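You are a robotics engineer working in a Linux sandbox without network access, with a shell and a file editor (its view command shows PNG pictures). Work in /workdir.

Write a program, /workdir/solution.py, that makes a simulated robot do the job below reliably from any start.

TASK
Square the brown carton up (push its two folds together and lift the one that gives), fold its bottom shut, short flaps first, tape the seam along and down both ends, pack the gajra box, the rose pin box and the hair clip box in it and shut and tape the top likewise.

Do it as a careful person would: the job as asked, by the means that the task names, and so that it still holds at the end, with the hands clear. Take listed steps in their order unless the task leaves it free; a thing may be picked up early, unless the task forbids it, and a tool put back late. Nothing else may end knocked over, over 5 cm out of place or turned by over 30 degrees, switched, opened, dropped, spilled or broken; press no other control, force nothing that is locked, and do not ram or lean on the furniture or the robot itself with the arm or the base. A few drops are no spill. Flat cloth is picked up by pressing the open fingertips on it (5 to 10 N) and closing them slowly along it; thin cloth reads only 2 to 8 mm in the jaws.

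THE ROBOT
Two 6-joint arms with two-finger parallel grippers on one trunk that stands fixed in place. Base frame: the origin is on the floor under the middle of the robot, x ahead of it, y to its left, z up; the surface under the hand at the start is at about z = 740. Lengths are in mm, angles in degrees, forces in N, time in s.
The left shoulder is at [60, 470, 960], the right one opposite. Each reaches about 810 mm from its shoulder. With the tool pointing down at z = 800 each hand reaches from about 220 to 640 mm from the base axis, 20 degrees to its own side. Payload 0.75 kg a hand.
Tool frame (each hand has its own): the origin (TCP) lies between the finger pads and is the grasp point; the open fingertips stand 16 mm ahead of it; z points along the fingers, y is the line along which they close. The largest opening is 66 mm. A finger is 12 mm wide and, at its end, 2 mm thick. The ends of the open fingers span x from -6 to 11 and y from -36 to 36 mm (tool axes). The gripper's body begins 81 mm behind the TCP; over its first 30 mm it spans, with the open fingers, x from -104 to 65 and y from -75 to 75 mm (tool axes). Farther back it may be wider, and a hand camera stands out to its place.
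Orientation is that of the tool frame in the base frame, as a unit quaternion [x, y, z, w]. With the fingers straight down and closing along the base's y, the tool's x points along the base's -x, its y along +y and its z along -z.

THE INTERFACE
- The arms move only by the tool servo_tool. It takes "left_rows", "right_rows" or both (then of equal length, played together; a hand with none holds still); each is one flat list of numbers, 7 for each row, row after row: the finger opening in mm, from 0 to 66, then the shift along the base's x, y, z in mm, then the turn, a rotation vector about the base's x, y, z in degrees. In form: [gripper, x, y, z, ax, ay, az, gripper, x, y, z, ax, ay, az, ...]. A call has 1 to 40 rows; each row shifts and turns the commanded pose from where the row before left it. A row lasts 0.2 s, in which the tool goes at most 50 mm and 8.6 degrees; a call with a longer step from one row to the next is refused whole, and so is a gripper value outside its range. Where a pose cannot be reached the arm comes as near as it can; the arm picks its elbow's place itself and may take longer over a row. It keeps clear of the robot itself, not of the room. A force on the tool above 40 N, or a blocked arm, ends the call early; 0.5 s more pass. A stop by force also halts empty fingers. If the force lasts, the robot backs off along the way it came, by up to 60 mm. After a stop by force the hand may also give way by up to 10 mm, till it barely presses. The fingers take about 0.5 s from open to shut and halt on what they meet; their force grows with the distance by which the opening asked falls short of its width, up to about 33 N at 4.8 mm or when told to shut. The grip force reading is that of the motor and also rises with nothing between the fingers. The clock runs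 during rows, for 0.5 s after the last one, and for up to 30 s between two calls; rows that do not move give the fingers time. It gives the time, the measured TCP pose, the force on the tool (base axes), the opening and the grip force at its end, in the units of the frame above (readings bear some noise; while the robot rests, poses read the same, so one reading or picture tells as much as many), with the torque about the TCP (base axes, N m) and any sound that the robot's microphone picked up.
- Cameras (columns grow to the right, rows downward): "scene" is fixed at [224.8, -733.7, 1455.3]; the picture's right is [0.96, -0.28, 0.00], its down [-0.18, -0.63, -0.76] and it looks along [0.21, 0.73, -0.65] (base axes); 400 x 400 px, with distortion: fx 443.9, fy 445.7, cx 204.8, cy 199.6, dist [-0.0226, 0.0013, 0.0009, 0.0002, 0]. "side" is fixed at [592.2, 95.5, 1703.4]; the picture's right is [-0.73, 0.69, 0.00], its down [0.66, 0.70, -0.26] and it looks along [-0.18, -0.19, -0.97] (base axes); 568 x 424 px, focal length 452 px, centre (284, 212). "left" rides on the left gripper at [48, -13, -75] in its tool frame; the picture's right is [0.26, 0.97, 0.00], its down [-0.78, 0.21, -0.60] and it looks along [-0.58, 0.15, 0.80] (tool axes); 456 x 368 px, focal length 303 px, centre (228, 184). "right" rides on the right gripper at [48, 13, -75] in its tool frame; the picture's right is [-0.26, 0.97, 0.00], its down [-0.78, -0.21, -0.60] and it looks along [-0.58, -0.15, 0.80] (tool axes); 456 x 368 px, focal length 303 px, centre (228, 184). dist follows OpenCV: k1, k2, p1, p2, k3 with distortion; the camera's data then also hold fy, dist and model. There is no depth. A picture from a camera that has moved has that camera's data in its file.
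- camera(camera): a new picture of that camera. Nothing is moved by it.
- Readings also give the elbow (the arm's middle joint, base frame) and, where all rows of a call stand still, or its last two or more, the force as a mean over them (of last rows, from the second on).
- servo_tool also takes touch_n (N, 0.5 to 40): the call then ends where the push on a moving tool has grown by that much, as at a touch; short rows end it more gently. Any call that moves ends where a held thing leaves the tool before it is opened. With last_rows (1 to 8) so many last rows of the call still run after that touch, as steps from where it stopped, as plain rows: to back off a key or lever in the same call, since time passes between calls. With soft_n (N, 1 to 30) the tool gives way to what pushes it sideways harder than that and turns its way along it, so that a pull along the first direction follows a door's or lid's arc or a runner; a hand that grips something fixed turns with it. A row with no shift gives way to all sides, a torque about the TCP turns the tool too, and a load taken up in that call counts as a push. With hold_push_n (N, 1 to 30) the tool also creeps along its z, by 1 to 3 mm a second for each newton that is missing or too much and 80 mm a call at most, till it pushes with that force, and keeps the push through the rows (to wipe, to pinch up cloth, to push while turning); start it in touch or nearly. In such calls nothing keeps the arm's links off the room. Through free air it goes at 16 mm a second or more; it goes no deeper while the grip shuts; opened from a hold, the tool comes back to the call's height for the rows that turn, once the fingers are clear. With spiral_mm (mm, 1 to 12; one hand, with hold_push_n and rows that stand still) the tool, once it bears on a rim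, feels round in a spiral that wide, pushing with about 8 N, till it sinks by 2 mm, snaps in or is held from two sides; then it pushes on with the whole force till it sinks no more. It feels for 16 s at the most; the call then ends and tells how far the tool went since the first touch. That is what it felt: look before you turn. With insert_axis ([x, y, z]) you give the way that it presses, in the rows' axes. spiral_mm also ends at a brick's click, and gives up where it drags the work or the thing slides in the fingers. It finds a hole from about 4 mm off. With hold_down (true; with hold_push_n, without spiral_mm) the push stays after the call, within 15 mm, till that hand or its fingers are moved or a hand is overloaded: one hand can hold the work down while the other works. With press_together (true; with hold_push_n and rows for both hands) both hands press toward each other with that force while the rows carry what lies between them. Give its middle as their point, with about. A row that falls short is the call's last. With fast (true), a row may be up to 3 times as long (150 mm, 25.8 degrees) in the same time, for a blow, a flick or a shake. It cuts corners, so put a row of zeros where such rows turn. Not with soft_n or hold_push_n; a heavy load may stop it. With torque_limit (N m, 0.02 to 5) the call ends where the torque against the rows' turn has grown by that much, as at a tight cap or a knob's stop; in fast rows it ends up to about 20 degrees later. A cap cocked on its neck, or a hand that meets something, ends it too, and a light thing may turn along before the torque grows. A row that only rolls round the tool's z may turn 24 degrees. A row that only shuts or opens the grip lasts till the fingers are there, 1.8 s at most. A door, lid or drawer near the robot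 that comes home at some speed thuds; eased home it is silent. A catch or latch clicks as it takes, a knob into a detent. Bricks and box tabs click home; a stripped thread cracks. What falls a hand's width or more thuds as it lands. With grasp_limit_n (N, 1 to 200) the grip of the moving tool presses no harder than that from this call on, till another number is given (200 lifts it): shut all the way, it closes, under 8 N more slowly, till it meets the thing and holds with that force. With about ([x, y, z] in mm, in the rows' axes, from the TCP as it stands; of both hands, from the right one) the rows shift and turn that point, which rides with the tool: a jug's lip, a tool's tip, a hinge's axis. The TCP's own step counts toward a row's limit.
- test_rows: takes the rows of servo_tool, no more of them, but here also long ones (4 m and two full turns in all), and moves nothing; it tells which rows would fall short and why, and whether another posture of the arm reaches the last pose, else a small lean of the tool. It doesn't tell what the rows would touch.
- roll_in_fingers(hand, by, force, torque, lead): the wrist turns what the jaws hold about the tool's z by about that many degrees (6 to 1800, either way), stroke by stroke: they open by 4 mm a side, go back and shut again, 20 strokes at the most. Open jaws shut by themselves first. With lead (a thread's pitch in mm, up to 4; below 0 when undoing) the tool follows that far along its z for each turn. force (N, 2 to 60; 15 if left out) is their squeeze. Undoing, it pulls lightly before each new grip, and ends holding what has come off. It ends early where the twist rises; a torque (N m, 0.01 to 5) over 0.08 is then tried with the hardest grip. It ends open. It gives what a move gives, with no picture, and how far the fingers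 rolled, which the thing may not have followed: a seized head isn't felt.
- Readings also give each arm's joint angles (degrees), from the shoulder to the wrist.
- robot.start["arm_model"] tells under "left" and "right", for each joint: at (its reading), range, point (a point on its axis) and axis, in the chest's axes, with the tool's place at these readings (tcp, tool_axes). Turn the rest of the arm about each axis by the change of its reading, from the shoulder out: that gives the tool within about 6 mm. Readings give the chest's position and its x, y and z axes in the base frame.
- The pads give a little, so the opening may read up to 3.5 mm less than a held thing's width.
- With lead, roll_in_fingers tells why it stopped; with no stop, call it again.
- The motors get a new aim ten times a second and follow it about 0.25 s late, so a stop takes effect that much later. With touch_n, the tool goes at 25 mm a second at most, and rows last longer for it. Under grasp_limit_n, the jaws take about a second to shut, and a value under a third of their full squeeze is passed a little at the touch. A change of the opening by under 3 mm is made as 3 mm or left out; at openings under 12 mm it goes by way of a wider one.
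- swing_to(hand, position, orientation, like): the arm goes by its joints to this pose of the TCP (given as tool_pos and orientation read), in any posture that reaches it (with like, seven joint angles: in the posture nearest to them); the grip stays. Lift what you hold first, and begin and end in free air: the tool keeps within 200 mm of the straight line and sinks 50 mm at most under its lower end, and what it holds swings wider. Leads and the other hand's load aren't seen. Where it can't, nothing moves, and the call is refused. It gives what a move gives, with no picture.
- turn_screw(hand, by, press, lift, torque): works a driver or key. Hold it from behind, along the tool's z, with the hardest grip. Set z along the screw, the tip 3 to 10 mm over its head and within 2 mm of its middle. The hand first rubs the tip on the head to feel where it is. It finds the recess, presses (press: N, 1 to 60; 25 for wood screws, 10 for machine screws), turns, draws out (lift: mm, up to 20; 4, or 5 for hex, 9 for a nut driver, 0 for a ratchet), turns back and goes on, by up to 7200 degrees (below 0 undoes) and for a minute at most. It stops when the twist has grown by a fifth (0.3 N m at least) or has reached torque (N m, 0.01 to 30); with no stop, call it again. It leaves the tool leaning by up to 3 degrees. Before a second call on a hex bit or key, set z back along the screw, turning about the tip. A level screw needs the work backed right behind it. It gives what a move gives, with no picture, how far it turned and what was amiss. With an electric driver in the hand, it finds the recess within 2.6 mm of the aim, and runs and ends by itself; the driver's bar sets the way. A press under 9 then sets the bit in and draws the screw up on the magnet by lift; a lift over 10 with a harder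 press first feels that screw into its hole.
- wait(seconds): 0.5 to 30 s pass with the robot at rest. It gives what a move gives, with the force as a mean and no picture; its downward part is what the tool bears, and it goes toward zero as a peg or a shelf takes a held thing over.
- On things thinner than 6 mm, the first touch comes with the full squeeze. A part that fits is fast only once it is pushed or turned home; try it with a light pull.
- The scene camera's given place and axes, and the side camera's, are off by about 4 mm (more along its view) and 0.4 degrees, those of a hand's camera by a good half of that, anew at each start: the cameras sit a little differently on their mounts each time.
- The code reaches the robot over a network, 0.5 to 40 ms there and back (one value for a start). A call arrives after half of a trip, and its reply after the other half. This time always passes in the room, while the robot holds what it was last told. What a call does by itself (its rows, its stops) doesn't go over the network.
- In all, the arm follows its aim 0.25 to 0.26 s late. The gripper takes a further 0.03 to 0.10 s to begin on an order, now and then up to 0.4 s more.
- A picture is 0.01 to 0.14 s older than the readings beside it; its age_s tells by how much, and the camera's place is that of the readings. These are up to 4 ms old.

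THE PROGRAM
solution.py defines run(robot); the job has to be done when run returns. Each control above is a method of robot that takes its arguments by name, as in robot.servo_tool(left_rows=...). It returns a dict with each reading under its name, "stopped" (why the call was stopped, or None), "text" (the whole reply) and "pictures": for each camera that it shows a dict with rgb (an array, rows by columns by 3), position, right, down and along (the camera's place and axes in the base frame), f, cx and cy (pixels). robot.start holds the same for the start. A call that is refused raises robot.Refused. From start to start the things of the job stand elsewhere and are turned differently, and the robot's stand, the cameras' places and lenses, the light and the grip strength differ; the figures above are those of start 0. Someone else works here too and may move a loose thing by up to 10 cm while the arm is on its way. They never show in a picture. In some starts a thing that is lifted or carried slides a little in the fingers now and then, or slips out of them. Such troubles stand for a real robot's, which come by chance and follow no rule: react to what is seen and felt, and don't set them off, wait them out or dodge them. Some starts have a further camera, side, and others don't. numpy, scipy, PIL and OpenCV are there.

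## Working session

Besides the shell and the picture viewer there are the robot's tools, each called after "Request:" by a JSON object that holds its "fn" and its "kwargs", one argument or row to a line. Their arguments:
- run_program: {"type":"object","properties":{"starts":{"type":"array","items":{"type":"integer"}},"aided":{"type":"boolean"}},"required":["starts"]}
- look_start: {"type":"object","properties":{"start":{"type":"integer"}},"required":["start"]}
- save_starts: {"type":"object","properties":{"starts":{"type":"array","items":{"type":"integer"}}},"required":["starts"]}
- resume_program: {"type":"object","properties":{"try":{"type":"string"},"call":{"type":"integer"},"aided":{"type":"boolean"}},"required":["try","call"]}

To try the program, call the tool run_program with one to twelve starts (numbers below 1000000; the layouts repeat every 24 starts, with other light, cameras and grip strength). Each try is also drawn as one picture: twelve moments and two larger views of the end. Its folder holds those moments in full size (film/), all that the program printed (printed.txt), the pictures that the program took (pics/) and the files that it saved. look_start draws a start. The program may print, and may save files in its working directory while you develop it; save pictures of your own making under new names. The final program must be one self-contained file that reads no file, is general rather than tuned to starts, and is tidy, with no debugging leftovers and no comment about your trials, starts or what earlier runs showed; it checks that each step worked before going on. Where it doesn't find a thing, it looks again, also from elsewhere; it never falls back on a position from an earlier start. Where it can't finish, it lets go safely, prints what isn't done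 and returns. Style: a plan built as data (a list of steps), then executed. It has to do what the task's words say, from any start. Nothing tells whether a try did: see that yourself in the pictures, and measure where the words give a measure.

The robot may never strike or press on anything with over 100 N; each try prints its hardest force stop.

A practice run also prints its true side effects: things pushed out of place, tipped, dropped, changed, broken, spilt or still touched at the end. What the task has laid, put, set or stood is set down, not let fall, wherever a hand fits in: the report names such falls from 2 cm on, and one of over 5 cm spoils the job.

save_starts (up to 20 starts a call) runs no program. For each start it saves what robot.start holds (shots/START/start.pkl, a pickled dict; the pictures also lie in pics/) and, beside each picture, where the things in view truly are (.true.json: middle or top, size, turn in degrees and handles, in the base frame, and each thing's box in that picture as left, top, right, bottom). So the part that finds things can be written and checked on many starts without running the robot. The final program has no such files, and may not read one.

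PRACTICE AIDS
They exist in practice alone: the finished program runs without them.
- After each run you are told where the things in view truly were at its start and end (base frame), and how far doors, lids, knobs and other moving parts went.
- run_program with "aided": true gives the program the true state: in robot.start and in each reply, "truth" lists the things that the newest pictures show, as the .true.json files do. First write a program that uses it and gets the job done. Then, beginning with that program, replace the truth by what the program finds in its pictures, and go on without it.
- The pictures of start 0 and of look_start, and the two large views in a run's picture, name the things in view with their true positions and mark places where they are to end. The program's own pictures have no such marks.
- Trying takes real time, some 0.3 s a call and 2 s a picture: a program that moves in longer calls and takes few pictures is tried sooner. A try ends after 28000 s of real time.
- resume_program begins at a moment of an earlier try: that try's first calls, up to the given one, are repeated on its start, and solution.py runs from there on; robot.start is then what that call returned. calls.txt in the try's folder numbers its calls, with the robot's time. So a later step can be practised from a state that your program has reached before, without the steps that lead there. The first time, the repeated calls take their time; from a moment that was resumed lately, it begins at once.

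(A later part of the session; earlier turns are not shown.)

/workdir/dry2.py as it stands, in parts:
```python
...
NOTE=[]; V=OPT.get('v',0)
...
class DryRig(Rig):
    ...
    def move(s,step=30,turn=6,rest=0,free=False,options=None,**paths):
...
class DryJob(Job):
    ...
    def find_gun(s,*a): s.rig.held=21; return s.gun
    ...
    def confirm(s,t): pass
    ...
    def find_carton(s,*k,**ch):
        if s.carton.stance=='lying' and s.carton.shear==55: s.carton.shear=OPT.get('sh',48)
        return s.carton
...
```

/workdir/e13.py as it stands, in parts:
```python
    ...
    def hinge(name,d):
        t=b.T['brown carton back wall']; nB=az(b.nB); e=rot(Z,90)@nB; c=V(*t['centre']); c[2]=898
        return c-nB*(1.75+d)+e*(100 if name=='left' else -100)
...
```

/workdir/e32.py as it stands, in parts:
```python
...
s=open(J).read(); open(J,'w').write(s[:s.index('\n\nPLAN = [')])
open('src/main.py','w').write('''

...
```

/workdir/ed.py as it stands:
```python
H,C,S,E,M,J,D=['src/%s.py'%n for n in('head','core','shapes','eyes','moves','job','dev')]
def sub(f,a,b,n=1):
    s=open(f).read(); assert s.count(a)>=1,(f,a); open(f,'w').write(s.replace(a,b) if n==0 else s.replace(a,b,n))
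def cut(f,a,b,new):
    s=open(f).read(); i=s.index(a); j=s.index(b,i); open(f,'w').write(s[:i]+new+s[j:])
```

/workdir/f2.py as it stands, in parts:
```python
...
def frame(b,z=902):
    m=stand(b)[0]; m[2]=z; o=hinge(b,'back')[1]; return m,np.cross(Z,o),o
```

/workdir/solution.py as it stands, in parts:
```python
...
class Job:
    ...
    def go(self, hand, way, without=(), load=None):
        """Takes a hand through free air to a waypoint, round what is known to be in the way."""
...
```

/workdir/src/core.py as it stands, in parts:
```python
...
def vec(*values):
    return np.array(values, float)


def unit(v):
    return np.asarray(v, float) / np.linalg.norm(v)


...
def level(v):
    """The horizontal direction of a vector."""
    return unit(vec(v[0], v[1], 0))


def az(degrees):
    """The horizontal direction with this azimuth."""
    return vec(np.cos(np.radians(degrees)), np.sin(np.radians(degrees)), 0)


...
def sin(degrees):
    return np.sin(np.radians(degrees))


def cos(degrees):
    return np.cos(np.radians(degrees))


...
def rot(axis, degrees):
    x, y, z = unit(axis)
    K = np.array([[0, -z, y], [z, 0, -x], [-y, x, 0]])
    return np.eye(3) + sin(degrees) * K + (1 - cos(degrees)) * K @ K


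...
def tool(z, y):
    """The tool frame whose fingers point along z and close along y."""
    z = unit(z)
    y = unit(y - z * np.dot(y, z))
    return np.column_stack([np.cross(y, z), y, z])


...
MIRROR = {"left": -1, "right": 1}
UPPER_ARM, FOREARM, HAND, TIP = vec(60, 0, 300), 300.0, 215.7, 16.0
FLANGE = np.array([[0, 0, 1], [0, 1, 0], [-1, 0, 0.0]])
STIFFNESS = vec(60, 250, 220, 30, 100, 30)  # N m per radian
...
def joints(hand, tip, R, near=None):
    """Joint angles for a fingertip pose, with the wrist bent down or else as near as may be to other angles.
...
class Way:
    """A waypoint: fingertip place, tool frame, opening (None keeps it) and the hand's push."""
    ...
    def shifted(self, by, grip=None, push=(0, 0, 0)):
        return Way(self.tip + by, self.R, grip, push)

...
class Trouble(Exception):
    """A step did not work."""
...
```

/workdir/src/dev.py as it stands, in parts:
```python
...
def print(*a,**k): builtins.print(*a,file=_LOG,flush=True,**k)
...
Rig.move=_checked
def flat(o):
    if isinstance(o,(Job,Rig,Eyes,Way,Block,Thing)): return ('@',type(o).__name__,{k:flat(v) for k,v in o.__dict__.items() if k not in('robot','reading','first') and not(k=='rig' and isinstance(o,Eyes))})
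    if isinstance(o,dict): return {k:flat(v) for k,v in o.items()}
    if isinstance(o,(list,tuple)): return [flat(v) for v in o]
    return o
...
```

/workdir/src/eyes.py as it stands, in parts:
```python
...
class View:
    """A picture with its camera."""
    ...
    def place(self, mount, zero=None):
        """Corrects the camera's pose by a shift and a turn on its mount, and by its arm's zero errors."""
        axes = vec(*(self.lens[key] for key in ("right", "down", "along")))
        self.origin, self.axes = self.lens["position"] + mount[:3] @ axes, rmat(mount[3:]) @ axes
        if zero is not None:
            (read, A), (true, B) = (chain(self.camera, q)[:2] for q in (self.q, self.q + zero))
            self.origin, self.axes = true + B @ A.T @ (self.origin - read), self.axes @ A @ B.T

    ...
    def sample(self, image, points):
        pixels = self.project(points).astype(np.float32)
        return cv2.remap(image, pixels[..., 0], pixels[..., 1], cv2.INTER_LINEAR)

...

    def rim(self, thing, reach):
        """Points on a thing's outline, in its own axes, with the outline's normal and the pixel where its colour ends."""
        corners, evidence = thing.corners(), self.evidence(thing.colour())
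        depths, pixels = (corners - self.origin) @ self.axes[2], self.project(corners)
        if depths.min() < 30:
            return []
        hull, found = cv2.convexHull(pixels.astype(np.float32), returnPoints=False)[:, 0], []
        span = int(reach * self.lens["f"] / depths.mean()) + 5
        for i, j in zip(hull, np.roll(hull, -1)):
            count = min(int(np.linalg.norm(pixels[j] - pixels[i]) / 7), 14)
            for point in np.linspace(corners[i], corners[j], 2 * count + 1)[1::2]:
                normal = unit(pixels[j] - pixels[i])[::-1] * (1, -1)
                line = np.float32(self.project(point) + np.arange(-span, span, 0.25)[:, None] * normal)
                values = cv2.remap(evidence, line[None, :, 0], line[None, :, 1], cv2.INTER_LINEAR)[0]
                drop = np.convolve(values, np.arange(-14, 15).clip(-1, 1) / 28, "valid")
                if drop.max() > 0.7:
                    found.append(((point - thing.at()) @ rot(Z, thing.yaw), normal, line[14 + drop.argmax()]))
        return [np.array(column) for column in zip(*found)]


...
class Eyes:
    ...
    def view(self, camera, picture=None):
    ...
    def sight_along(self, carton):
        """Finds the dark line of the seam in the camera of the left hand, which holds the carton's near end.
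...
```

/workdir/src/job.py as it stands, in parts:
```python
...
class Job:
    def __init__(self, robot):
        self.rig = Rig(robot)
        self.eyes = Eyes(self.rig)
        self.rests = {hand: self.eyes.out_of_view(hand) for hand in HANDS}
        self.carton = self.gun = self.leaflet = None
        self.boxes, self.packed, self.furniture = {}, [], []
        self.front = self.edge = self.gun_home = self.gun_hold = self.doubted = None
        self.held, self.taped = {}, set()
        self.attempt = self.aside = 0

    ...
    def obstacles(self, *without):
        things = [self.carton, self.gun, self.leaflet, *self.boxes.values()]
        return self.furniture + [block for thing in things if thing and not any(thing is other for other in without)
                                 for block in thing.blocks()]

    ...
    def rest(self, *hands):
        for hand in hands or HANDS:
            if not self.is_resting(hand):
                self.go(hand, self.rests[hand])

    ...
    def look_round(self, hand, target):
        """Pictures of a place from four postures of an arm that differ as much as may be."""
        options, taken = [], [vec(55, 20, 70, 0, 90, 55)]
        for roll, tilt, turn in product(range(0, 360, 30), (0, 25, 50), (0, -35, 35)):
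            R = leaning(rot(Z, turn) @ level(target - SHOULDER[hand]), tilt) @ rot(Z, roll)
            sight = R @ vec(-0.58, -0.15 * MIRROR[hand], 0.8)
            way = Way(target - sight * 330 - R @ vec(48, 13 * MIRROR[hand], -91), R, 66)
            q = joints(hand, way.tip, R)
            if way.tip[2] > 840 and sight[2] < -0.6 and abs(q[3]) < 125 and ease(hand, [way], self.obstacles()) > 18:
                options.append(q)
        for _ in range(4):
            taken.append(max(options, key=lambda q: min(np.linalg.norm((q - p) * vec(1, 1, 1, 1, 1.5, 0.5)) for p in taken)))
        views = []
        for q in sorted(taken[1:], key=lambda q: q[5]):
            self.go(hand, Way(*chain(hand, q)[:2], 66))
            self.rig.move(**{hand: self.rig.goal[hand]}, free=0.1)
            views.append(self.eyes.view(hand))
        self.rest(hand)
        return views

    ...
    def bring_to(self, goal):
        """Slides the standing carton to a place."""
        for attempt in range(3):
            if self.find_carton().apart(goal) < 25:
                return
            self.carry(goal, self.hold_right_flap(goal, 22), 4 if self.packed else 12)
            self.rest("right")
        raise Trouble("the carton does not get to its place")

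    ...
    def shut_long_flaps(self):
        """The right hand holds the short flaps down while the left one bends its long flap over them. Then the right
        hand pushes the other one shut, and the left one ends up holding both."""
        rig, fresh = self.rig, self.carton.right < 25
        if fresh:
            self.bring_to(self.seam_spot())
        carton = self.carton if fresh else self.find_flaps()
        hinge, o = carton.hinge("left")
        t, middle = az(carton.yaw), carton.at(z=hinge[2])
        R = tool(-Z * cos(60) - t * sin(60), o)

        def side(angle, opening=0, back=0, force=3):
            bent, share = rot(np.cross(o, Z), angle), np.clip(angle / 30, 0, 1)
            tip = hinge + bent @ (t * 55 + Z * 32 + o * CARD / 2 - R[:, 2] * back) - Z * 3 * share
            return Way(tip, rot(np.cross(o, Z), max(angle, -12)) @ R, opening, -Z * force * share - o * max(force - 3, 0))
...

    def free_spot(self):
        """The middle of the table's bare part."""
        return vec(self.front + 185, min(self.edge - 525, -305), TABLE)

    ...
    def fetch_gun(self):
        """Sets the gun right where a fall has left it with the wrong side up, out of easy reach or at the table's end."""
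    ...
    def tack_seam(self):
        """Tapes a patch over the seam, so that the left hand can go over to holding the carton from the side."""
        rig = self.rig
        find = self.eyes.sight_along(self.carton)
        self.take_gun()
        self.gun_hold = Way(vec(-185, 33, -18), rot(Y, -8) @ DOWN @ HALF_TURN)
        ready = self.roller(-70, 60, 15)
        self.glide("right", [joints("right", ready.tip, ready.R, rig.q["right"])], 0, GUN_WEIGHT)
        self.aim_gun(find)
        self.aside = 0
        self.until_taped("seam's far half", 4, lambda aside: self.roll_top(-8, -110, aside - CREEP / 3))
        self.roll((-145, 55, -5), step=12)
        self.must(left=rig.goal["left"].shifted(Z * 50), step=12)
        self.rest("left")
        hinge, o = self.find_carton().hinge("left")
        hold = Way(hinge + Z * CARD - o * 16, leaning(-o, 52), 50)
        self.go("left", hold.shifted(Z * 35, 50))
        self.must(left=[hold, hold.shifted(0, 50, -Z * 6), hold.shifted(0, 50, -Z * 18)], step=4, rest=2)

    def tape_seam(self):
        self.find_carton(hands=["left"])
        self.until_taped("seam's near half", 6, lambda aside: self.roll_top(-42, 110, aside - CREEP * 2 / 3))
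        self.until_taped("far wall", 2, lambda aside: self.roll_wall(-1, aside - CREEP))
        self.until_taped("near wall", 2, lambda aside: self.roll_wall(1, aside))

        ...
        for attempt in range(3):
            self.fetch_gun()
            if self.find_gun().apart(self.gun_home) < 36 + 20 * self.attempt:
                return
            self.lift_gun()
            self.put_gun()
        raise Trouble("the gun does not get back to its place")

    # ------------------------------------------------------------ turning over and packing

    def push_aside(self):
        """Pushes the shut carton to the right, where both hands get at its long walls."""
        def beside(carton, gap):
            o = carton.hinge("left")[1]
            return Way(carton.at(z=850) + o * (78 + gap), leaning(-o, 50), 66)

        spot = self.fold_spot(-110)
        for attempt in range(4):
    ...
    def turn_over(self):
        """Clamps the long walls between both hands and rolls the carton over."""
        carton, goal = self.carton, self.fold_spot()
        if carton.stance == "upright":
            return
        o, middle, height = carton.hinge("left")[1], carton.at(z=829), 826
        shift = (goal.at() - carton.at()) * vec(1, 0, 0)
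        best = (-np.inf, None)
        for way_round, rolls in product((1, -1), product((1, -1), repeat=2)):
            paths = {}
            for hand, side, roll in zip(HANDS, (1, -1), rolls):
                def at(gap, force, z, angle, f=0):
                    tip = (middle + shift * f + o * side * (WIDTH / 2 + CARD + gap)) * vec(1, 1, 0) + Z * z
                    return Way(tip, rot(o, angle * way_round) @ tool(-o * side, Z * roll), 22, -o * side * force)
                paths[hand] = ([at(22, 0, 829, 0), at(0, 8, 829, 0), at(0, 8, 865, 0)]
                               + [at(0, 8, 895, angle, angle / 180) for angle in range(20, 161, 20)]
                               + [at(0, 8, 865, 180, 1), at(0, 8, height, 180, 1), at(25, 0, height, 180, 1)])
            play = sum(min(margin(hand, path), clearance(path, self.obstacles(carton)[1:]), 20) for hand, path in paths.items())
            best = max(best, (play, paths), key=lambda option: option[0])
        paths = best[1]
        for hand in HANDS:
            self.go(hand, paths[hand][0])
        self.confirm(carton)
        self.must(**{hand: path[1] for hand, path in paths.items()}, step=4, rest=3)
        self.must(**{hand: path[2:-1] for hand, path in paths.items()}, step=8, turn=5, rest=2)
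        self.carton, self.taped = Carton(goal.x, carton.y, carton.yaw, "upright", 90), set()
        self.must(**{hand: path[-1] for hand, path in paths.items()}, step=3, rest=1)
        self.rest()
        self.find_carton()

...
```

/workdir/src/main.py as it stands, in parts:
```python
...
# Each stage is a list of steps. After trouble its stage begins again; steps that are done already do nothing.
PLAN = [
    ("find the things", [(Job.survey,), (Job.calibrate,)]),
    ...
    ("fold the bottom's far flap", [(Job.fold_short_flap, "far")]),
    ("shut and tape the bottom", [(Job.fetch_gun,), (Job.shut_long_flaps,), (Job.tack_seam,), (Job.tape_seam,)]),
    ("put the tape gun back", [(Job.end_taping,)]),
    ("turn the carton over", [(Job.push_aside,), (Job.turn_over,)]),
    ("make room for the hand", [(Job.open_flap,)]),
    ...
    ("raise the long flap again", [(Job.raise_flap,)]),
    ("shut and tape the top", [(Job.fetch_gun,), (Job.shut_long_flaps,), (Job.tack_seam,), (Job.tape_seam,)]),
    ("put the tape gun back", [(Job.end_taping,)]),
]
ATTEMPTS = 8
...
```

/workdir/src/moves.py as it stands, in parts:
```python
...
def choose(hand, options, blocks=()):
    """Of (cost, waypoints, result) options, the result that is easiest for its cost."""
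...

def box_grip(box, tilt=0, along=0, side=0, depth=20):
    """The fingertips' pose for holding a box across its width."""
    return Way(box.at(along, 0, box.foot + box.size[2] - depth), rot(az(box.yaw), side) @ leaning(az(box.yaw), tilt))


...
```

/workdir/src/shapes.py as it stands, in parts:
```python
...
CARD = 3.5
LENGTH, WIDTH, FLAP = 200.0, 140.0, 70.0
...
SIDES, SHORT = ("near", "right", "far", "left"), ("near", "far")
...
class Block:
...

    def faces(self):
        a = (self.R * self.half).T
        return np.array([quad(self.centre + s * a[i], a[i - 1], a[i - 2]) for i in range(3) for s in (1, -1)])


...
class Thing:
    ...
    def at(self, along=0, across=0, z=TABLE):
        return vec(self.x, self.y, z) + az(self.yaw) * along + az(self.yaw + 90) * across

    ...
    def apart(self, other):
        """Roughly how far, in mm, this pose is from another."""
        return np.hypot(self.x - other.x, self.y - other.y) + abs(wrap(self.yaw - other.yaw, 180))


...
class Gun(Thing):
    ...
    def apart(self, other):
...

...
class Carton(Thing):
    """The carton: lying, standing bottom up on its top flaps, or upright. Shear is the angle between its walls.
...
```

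View /workdir/m.png

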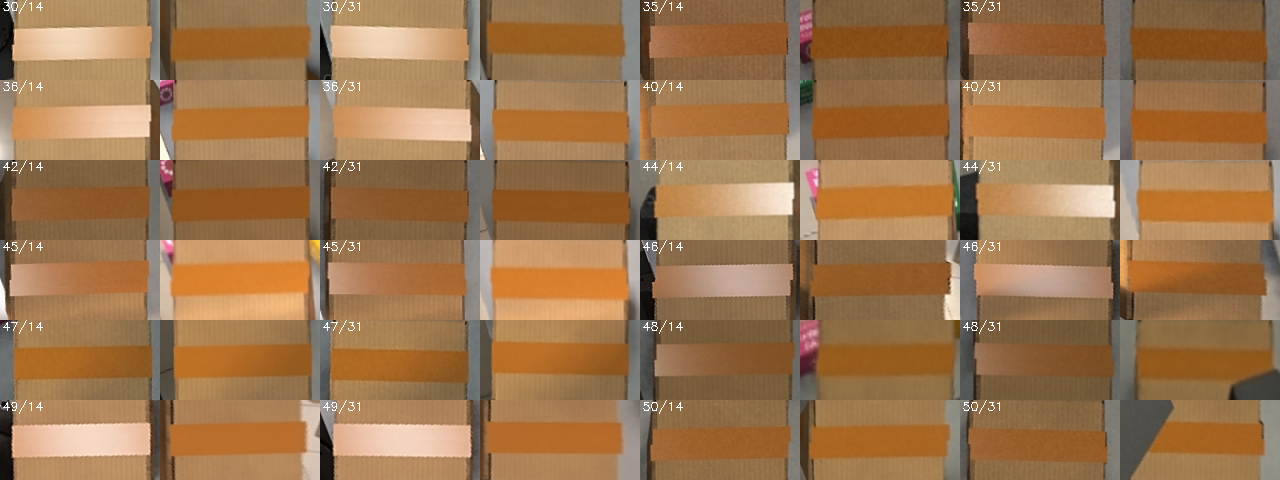

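```bash
cd /workdir; cat > e65.py <<'E'
from ed import *
MAIN='src/main.py'
sub(S,'''    def faces(self):
        k, faces = self.frame()[3], []''','''    def tape(self):
        """Places along the middle of the tape, for each of its parts."""
        top, half = self.top(), np.arange(13, 100, 25)
        ends = {side: self.at(end * (LENGTH / 2 + CARD), 0, top) for side, end in zip(SHORT, (1, -1))}
        return {"seam's near half": [self.at(along, 0, top) for along in half],
                "seam's far half": [self.at(-along, 0, top) for along in half],
                **{side + " wall": [edge - Z * 16, edge - Z * 41] for side, edge in ends.items()}}

    def faces(self):
        k, faces = self.frame()[3], []''')
sub(E,'''    def rim(self, thing, reach):''','''    def stripe(self, place, across):
        """How much the colour at a place differs from that on either side of it; None where they are hidden."""
        points = place + vec(-48, -42, -36, -8, 0, 8, 36, 42, 48).reshape(3, 3, 1) * across
        if self.sample(cv2.erode(self.clear, np.ones((3, 3))), points).min() > 0.9:
            one, middle, other = self.sample(cv2.blur(self.log, (3, 3)), points).mean(axis=1)
            return np.linalg.norm(middle - (one + other) / 2)

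    def rim(self, thing, reach):''')
sub(M,'''def box_grip(''','''def viewpoint(hand, target, R, distance):
    """The waypoint from which a hand's camera has a place in the middle of its picture."""
    return Way(target - R @ (SIGHT[hand] * distance + LENS[hand]), R, 66)


def box_grip(''')
sub(C,'''FLANGE = ''','''LENS = {hand: vec(48, 13 * side, -91) for hand, side in MIRROR.items()}  # a hand's camera, from the fingertips
SIGHT = {hand: vec(-0.58, -0.15 * side, 0.8) for hand, side in MIRROR.items()}
FLANGE = ''')
sub(J,'''            sight = R @ vec(-0.58, -0.15 * MIRROR[hand], 0.8)
            way = Way(target - sight * 330 - R @ vec(48, 13 * MIRROR[hand], -91), R, 66)
''','''            way, sight = viewpoint(hand, target, R, 330), R @ SIGHT[hand]
''')
sub(J,'''    # ------------------------------------------------------------ turning over and packing
''','''    def look_at_wall(self, side, turn):
        """Pictures of a short wall from the right hand's camera, from about so far round."""
        (hinge, out), options = self.carton.hinge(side), []
        for heading, rise, roll in product(range(-60, 61, 20), (35, 45, 55), range(0, 360, 30)):
            sight = -rot(Z, heading) @ out * cos(rise) - Z * sin(rise)
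            way = viewpoint("right", hinge - Z * 20, tool(sight, az(roll)) @ tool(SIGHT["right"], Y).T, 280)
            twist = np.abs(joints("right", way.tip, way.R)[[3, 5]]).sum()
            options.append((abs(heading - turn) / 5 + rise / 10 + twist / 30, [way, way.shifted(-Z * 15, 66)], way))
        way = choose("right", options, self.obstacles())
        if way is None:
            return []
        self.go("right", way)
        self.rig.move(right=self.rig.goal["right"], free=0.1)
        return [self.eyes.view("right")]

    def check_tape(self):
        """Looks for gaps in the tape, and once more from elsewhere if there seem to be any."""
        carton, views = self.find_carton(), self.eyes.views()

        def is_bare(place):
            stripes = [view.stripe(place, az(carton.yaw + 90)) for view in views
                       if place[2] == carton.top() or unit(view.origin - place) @ level(place - carton.at()) > 0.25]
            return max((stripe for stripe in stripes if stripe is not None), default=1) < 0.15

        for turn in (0, -50):
            views += self.look_at_wall("far", turn) + self.look_at_wall("near", -turn)
            gaps = [part for part, places in carton.tape().items() if any(map(is_bare, places))]
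            if not gaps:
                break
        self.rest("right")
        self.gaps += gaps
        self.taped -= {part for part in gaps if self.gaps.count(part) < 3}
        if not self.is_taped():
            raise Trouble("the tape has a gap on the " + " and the ".join(gaps))
        for part in gaps:
            print(f"Perhaps not done: the tape on the {part}.")

    # ------------------------------------------------------------ turning over and packing
''')
sub(J,'''    def free_spot(self):''','''    def is_taped(self):
        return self.taped == set(self.carton.tape())

    def free_spot(self):''')
sub(J,'self.held, self.taped = {}, set()','self.held, self.taped, self.gaps = {}, set(), []')
sub(J,'''self.carton, self.taped = Carton(goal.x, carton.y, carton.yaw, "upright", 90), set()''','''self.carton, self.taped, self.gaps = Carton(goal.x, carton.y, carton.yaw, "upright", 90), set(), []''')
sub(J,'''        rig, fresh = self.rig, self.carton.right < 25
''','''        rig, fresh = self.rig, self.carton.right < 25
        if self.is_taped():
            return
''')
sub(J,'''        rig = self.rig
        find = self.eyes.sight_along(self.carton)''','''        if self.is_taped():
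            return
        rig, find = self.rig, self.eyes.sight_along(self.carton)''')
sub(J,'''    def tape_seam(self):
        self.find_carton(hands=["left"])''','''    def tape_seam(self):
        if self.is_taped():
            return
        self.find_carton(hands=["left"])''')
sub(MAIN,'''    ("shut and tape the bottom", [(Job.fetch_gun,), (Job.shut_long_flaps,), (Job.tack_seam,), (Job.tape_seam,)]),
    ("put the tape gun back", [(Job.end_taping,)]),
''','''    ("shut and tape the bottom", SEALING),
''')
sub(MAIN,'''    ("shut and tape the top", [(Job.fetch_gun,), (Job.shut_long_flaps,), (Job.tack_seam,), (Job.tape_seam,)]),
    ("put the tape gun back", [(Job.end_taping,)]),
''','''    ("shut and tape the top", SEALING),
''')
sub(MAIN,'''PLAN = [''','''SEALING = [(Job.fetch_gun,), (Job.shut_long_flaps,), (Job.tack_seam,), (Job.tape_seam,), (Job.end_taping,),
           (Job.check_tape,)]
PLAN = [''')
sub(D,'''def flat(o):''','''_st=View.stripe; STR={}
def _stripe(v,p,a):
    r=_st(v,p,a)
    if r is not None: k=tuple(p.round()); STR[k]=max(STR.get(k,0),r)
    return r
View.stripe=_stripe
_ct=Job.check_tape
def check_tape(s):
    STR.clear()
    try: _ct(s)
    finally: print('  stripes',*[[int(100*STR.get(tuple(p.round()),-.01)) for p in ps] for ps in s.carton.tape().values()])
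SEALING[-1]=(check_tape,)
def flat(o):''')
E
python3 e65.py; cat dry2.py | head -70
```

```text
#!/usr/bin/env python3
"""dry2.py [layouts...] [last=N]: kinematic dry run of the plan with perfect vision"""
import sys,pickle,glob,time,traceback,lay
exec(''.join(open(f'src/{f}.py').read() for f in('head','core','shapes','eyes','moves','job','main')).replace('rest=3) > 4:','rest=3) > -99:'))
np.set_printoptions(precision=0,suppress=True,linewidth=200)
TAB={0:(208,224,602,-186),1:(250,175,652,-228),2:(255,270,637,-227),3:(208,224,602,-180),4:(208,220,566,-183),5:(255,118,651,-280),6:(252,271,642,-135),7:(255,272,619,-130),8:(208,224,596,-180),9:(250,224,622,-145),10:(254,273,650,-125),11:(255,221,638,-153),12:(255,272,649,-130),13:(250,266,650,-120),14:(206,224,538,-96),15:(254,271,635,-196),16:(208,273,598,-135),17:(303,219,678,-230),18:(250,220,616,-110),19:(253,270,597,-108),20:(255,268,637,-135),21:(250,267,622,-60),22:(206,222,606,-183),23:(255,272,656,-155)}
OPT={k:eval(v) for k,v in(a.split('=') for a in sys.argv[1:] if '=' in a)}
NOTE=[]; V=OPT.get('v',0)
class Bot:
    def __init__(s,d): s.start=pickle.load(open(f'shots/{d}/start.pkl','rb'))
class DryRig(Rig):
    held=3.5
    def pose(s,h): return (s.goal[h].tip,s.goal[h].R) if h in s.goal else Rig.pose(s,h)
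    def angles(s,h): return s.q[h] if h in s.q else Rig.angles(s,h)
    def width(s,h): return max(s.goal[h].grip,s.held)
    def force(s,h): return -s.goal[h].push
    def move(s,step=30,turn=6,rest=0,free=False,options=None,**paths):
        for h,ws in paths.items():
            ws=ws if isinstance(ws,list) else [ws]; m=margin(h,[s.goal[h]]+ws,s.q[h]); q0=s.q[h]
            for w in s.subdivide({h:ws},step,turn): s.command(h,w[h]); last=w[h]
            s.goal[h]=last
            if not free: s.lastmove=last.tip
            fr=[f for f in traceback.extract_stack() if f.name not in('must','move','go','glide','rest','shift','grip','pinch','release','back_off','roll')][-1]
            if m<OPT.get('m',0): NOTE.append(f'{fr.name}:{h[0]}{"~" if free else ""}{m:.0f}'+(f' {q0}->{s.q[h]}' if V else ''))
            c=clearance(ws,JOB.obstacles(JOB.carton,*JOB.boxes.values(),JOB.gun)[1:],66)
            if c<0: NOTE.append(f'{fr.name}:{h[0]} hits {c:.0f}')
        return True
    def swing(s,h,q,push=0): s.q[h]=q; s.goal[h]=Way(*chain(h,q)[:2],s.goal[h].grip)
_route=route
def route(hand,first,last,blocks,opening,load=None):
    st=_route(hand,first,last,blocks,opening,load); c=clearance([Way(*chain(hand,q)[:2]) for q in joint_path(hand,st)],blocks,opening,load)
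    if c<0: NOTE.append(f'{[f for f in traceback.extract_stack() if f.name not in("route","go","rest")][-1].name}:{hand[0]} route {c:.0f}')
    return st
class DryJob(Job):
    def find_box(s,n,*a): s.rig.held=BOXES[n][1]; return s.boxes[n]
    def find_gun(s,*a): s.rig.held=21; return s.gun
    def pinch(s,h,surely=1): s.rig.held=3.5; Job.pinch(s,h)
    def confirm(s,t): pass
    def find_flaps(s): return s.carton
    def take_box(s,h,n,c): s.rig.held=BOXES[n][1]; return Job.take_box(s,h,n,c)
    def find_carton(s,*k,**ch):
        if s.carton.stance=='lying' and s.carton.shear==55: s.carton.shear=OPT.get('sh',48)
        return s.carton
    def roll_top(s,*a): t=s.gun_hold.tip.copy(); lag=s.rig.lag; s.rig.lag=lambda h:Z*20; Job.roll_top(s,*a); s.rig.lag=lag; s.gun_hold.tip=t; return 9
    def roll_wall(s,end,aside): Job.roll_wall(s,end,aside); return 9
    def must(s,**k): s.rig.rips+=1; Job.must(s,**k)
    def calibrate(s):
        near = sorted(s.boxes.values(), key=lambda box: box.x)[:2]
        targets = {"left": (near[0].at() + near[1].at() + s.carton.at(-120)) / 3, "right": s.carton.at(-30)}
        for h in HANDS: s.look_round(h,targets[h])
    def pull_closer(s,b):
        Job.pull_closer(s,b); NOTE.append('pull'); b.x,b.y,_=s.rig.lastmove
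def dry(n):
    global JOB
    T=lay.layout(n); job=JOB=DryJob(Bot(n)); job.rig=job.eyes.rig=DryRig(job.rig.robot); job.rig.reading=dict(job.rig.reading,heard='rip '*12)
    job.eyes.close_look=lambda h,t:t; job.eyes.views=lambda:[]; job.eyes.view=lambda c:None; job.eyes.sight_along=lambda c:(lambda n:replace(n,swing=OPT.get('sw',0)*(n.z>c.hinge('left')[0][2]+44),aside=3.3*OPT.get('sw',0)*(n.z>c.hinge('left')[0][2]+44)))
    job.front,job.edge,lx,ly=TAB[n]; job.leaflet=Leaflet(lx,ly,0)
    for b in BOXES: job.boxes[b]=Box(*T[b]['centre'][:2],T[b]['yaw'],b,BOXES[b])
    g=T.get('red tape gun'); job.gun=Gun(*g['centre'][:2],g['yaw']) if g else Gun(job.front+200,job.edge-690,2)
    t=T['brown carton left wall']; u=np.cross(Z,-vec(*t['axis'])); c=vec(*t['pivot'])-u*30; job.carton=Carton(c[0],c[1],wrap(azimuth(u)+90,180)-90)
    job.furniture=[Block((job.front+400,job.edge-600,TABLE-50),np.eye(3),(800,1200,100)),Block((20,0,780),np.eye(3),(320,1200,120))]
    job.rest()
    t0=time.time(); out=[]
    for i,(step,*args) in list(enumerate(s for _,st in PLAN for s in st))[1:OPT.get('last',99)+1]:
        NOTE.clear(); t1=time.time()
        try: getattr(job,step.__name__)(*args)
        except Exception as e:
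            out.append(f'{i} FAIL {e!r}'); 
            if not isinstance(e,Trouble): traceback.print_exc()
            break
```

```bash
cd /workdir; python3 - <<'E'
from ed import *
sub(J,'''        for attempt in range(3):
            self.fetch_gun()
            if self.find_gun().apart(self.gun_home) < 36 + 20 * self.attempt:''','''        for tolerance in (36, 48, 70, 100):
            self.fetch_gun()
            if self.find_gun().apart(self.gun_home) < tolerance:''')
sub('dry2.py','''    def confirm(s,t): pass''','''    def confirm(s,t): pass
    def look_at_wall(s,side,turn):
        for t in (turn,-50 if side=='far' else 50):
            r=Job.look_at_wall(s,side,t)
            if not r or V: NOTE.append(f"{side} {s.rig.q['right'] if r else None} {(s.rig.goal['right'].R@SIGHT['right']*100)}")
        return []''')
E
OMP_NUM_THREADS=1 timeout 500 ./dry2.py 0 17 v=1 2>&1 | tail | cut -c1-900;  OMP_NUM_THREADS=1 timeout 550 ./dry2.py 2>&1 | tail -24 | cut -c1-200
```

```text
L17 (9s) 3 pull | 15 far [ 14.  45.  49.  62.  76. 130.] [-48.  52. -71.], far [ 21.  32.  60.  20.  89. -77.] [ -3.  82. -57.], near [ 83.  33.  54. -20.  78. 125.] [ 63. -33. -71.], near [ 73.  -3. 113.   0.  41.  48.] [ 69.  44. -57.] | 20 pack:r~-4 [ 59.  51.  53.   0.  76. -41.]->[ 51.   8.  99. -26.  66. -12.] | 22 pack:r~-4 [ 59.  51.  52.   0.  76. -21.]->[ 26.  38.  53.  18. 107. -43.] | 24 pack:r~-4 [ 59.  51.  54.   0.  75. -41.]->[ 37.  19.  82.   0.  79. -35.] | 33 far [ 19.  43.  56.  51.  67. 130.] [-41.  40. -82.], far [ 21.  39.  61.  21.  85. -82.] [ -9.  81. -57.], near [ 86.  44.  52. -21.  82. 108.] [ 75. -33. -57.], near [ 73.   4. 116.  -6.  40.  38.] [ 66.  48. -57.]
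L0 (12s) 3 pull | 15 far [ 14.  44.  58.  69.  80. 127.] [-61.  55. -57.], far [ 22.  35.  58.  27. 102. -63.] [-11.  81. -57.], near [ 93.  37.  51. -21.  90. 111.] [ 76. -31. -57.], near [ 79. -10. 122.   1.  37.  52.] [ 65.  50. -57.] | 33 far [ 17.  47.  54.  58.  73. 131.] [-55.  45. -71.], far [ 20.  47.  49.  27. 102. -66.] [-15.  80. -57.], near [ 89.  44.  51. -17.  91.  94.] [ 77. -27. -57.], near [ 76.  -0. 122.  -4.  37.  36.] [ 62.  53. -57.]
L1 (11s) 
L0 (12s) 3 pull
L2 (11s) 
L3 (12s) 
L4 (12s) 
L5 (13s) 3 pull, pull
L6 (10s) 20 pack:r~-4 | 22 pack:r~-4 | 24 pack:r~-4
L7 (11s) 
L8 (11s) 
L9 (10s) 
L10 (11s) 3 pull
L11 (10s) 
L12 (10s) 
L13 (10s) 17 turn_over:l route -2
L15 (10s) 3 pull, pull | 20 pack:r~-4 | 22 pack:r~-4 | 24 pack:r~-4
L14 (11s) 
L17 (9s) 3 pull | 20 pack:r~-4 | 22 pack:r~-4 | 24 pack:r~-4
L16 (12s) 
L18 (10s) 
L19 (11s) 
L20 (9s) 20 pack:r~-4 | 24 pack:r~-4
L21 (10s) 
L22 (12s) 
L23 (10s) 
```

```bash
cd /workdir && ls && cat b.py && ./b.py cap=8 cap1=5 && wc -l src/*.py && cat src/main.py
```

```text
b.py
bak
core.py
crop.py
d1.py
dev.py
dry.py
dry2.py
dump.py
e1.py
e10.py
e10b.py
e11.py
e12.py
e12b.py
e13.py
e14.py
e15.py
e16.py
e17.py
e18.py
e19.py
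e2.py
e20.py
e21.py
e22.py
e23.py
e24.py
e25.py
e26.py
e27.py
e28.py
e29.py
e3.py
e30.py
e31.py
e32.py
e33.py
e34.py
e35.py
e36.py
e37.py
e38.py
e39.py
e4.py
e40.py
e41.py
e42.py
e43.py
e44.py
e45.py
e46.py
e47.py
e48.py
e49.py
e5.py
e50.py
e51.py
e52.py
e53.py
e54.py
e55.py
e56.py
e57.py
e58.py
e59.py
e6.py
e60.py
e61.py
e62.py
e63.py
e64.py
e65.py
e7.py
e8.py
e9.py
ed.py
f2.py
flap.py
fric.py
fric2.py
g2.py
g3.py
gun.py
jl.py
last.sh
lay.py
lg.sh
lib0.py
log.txt
lv.sh
m.png
mk.sh
mont.py
off.py
pics
res.py
runs
sc2.py
sc3.py
sc4.py
sc5.py
sc6.py
scan.py
shots
sil.py
sm.sh
solution.py
src
start0
t1.py
t10.py
t11.py
t12.py
t13.py
t14.py
t15.py
t16.py
t17.py
t18.py
t19.py
t2.py
t20.py
t21.py
t22.py
t23.py
t24.py
t25.py
t26.py
t27.py
t28.py
t29.py
t3.py
t30.py
t31.py
t32.py
t33.py
t34.py
t35.py
t36.py
t37.py
t38.py
t39.py
t4.py
t40.py
t41.py
t42.py
t43.py
t44.py
t45.py
t46.py
t5.py
t6.py
t7.py
t8.py
t9.py
tr.sh
tw.sh
v
v.sh
vis.py
x1.py
x2.py
x3.py
x4.py
x5.py
x6.py
x7.py
x8.py
x9.py
#!/usr/bin/env python3
"""b.py [RUN[_startN] STEP] [k=v ...]: build the dev solution.py (resuming at a plan step)"""
import sys,pickle,glob
pos=[a for a in sys.argv[1:] if '=' not in a]; OPT={k:eval(v) for k,v in(a.split('=') for a in sys.argv[1:] if '=' in a)}
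OPT['states']={}
for r,step in zip(pos[::2],pos[1::2]):
    pass; d=glob.glob(f'runs/{int(r.split("_")[0]):03d}_'+('start'+r.split('_')[1] if '_' in r else '*'))[0]
    i,t,n,st=[s for s in pickle.load(open(d+'/data.pkl','rb'))[0] if s[0]==int(step.split('.')[0])][int((step+'.0').split('.')[1])]
    calls=[l.split() for l in open(d+'/calls.txt') if l[0].isdigit()]; c=[int(l[0]) for l in calls if abs(float(l[1])-t)<.06 and l[3] in('servo_tool','swing_to')][-1]
    OPT['states'][t]=dict(first=i+((i>=10)+(i>=26))*(int(r.split('_')[0])<108),state=st,call=c); print('try',d[5:],'call',c)
src=''.join(open(f'src/{f}.py').read() for f in('head','core','shapes','eyes','moves','job','main'))+f'\nOPT={OPT!r}\n'+open('src/dev.py').read()+(open(f"x{OPT['x']}.py").read() if 'x' in OPT else '')
open('solution.py','w').write(src); compile(src,'solution.py','exec')
   330 src/core.py
   178 src/dev.py
   350 src/eyes.py
    10 src/head.py
  1084 src/job.py
    48 src/main.py
   121 src/moves.py
   219 src/shapes.py
  2340 total


# ---------------------------------------------------------------- the plan

# Each stage is a list of steps. After trouble its stage begins again; steps that are done already do nothing.
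SEALING = [(Job.fetch_gun,), (Job.shut_long_flaps,), (Job.tack_seam,), (Job.tape_seam,), (Job.end_taping,),
           (Job.check_tape,)]
PLAN = [
    ("find the things", [(Job.survey,), (Job.calibrate,)]),
    ("square the carton up", [(Job.find_stance,), (Job.clear_table,), (Job.slide_flat,), (Job.squeeze_open,),
                              (Job.stand_up,), (Job.bend_square,)]),
    ("fold the bottom's near flap", [(Job.fold_short_flap, "near")]),
    ("fold the bottom's far flap", [(Job.fold_short_flap, "far")]),
    ("shut and tape the bottom", SEALING),
    ("turn the carton over", [(Job.push_aside,), (Job.turn_over,)]),
    ("make room for the hand", [(Job.open_flap,)]),
    ("pack the gajra box", [(Job.hand_over, "gajra box"), (Job.pack, "gajra box", -1)]),
    ("pack the hair clip box", [(Job.hand_over, "hair clip box"), (Job.pack, "hair clip box", 1)]),
    ("pack the rose pin box", [(Job.hand_over, "rose pin box"), (Job.pack, "rose pin box", 0)]),
    ("fold the top's near flap", [(Job.fold_short_flap, "near")]),
    ("fold the top's far flap", [(Job.fold_short_flap, "far")]),
    ("raise the long flap again", [(Job.raise_flap,)]),
    ("shut and tape the top", SEALING),
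]
ATTEMPTS = 8


def execute(job, name, steps):
    """Returns whether the stage got done."""
    for attempt in range(ATTEMPTS):
        job.attempt = attempt
        try:
            for action, *arguments in steps:
                action(job, *arguments)
            return True
        except (Trouble, job.rig.robot.Refused) as trouble:
            print(f"Trying to {name}: {trouble}.")
            job.let_go()
    return False


def run(robot):
    job = Job(robot)
    for done, (name, steps) in enumerate(PLAN):
        if not execute(job, name, steps):
            print("Not done: " + "; ".join(name for name, _ in PLAN[done:]) + ".")
            return
    print("The carton is packed and taped shut.")
```

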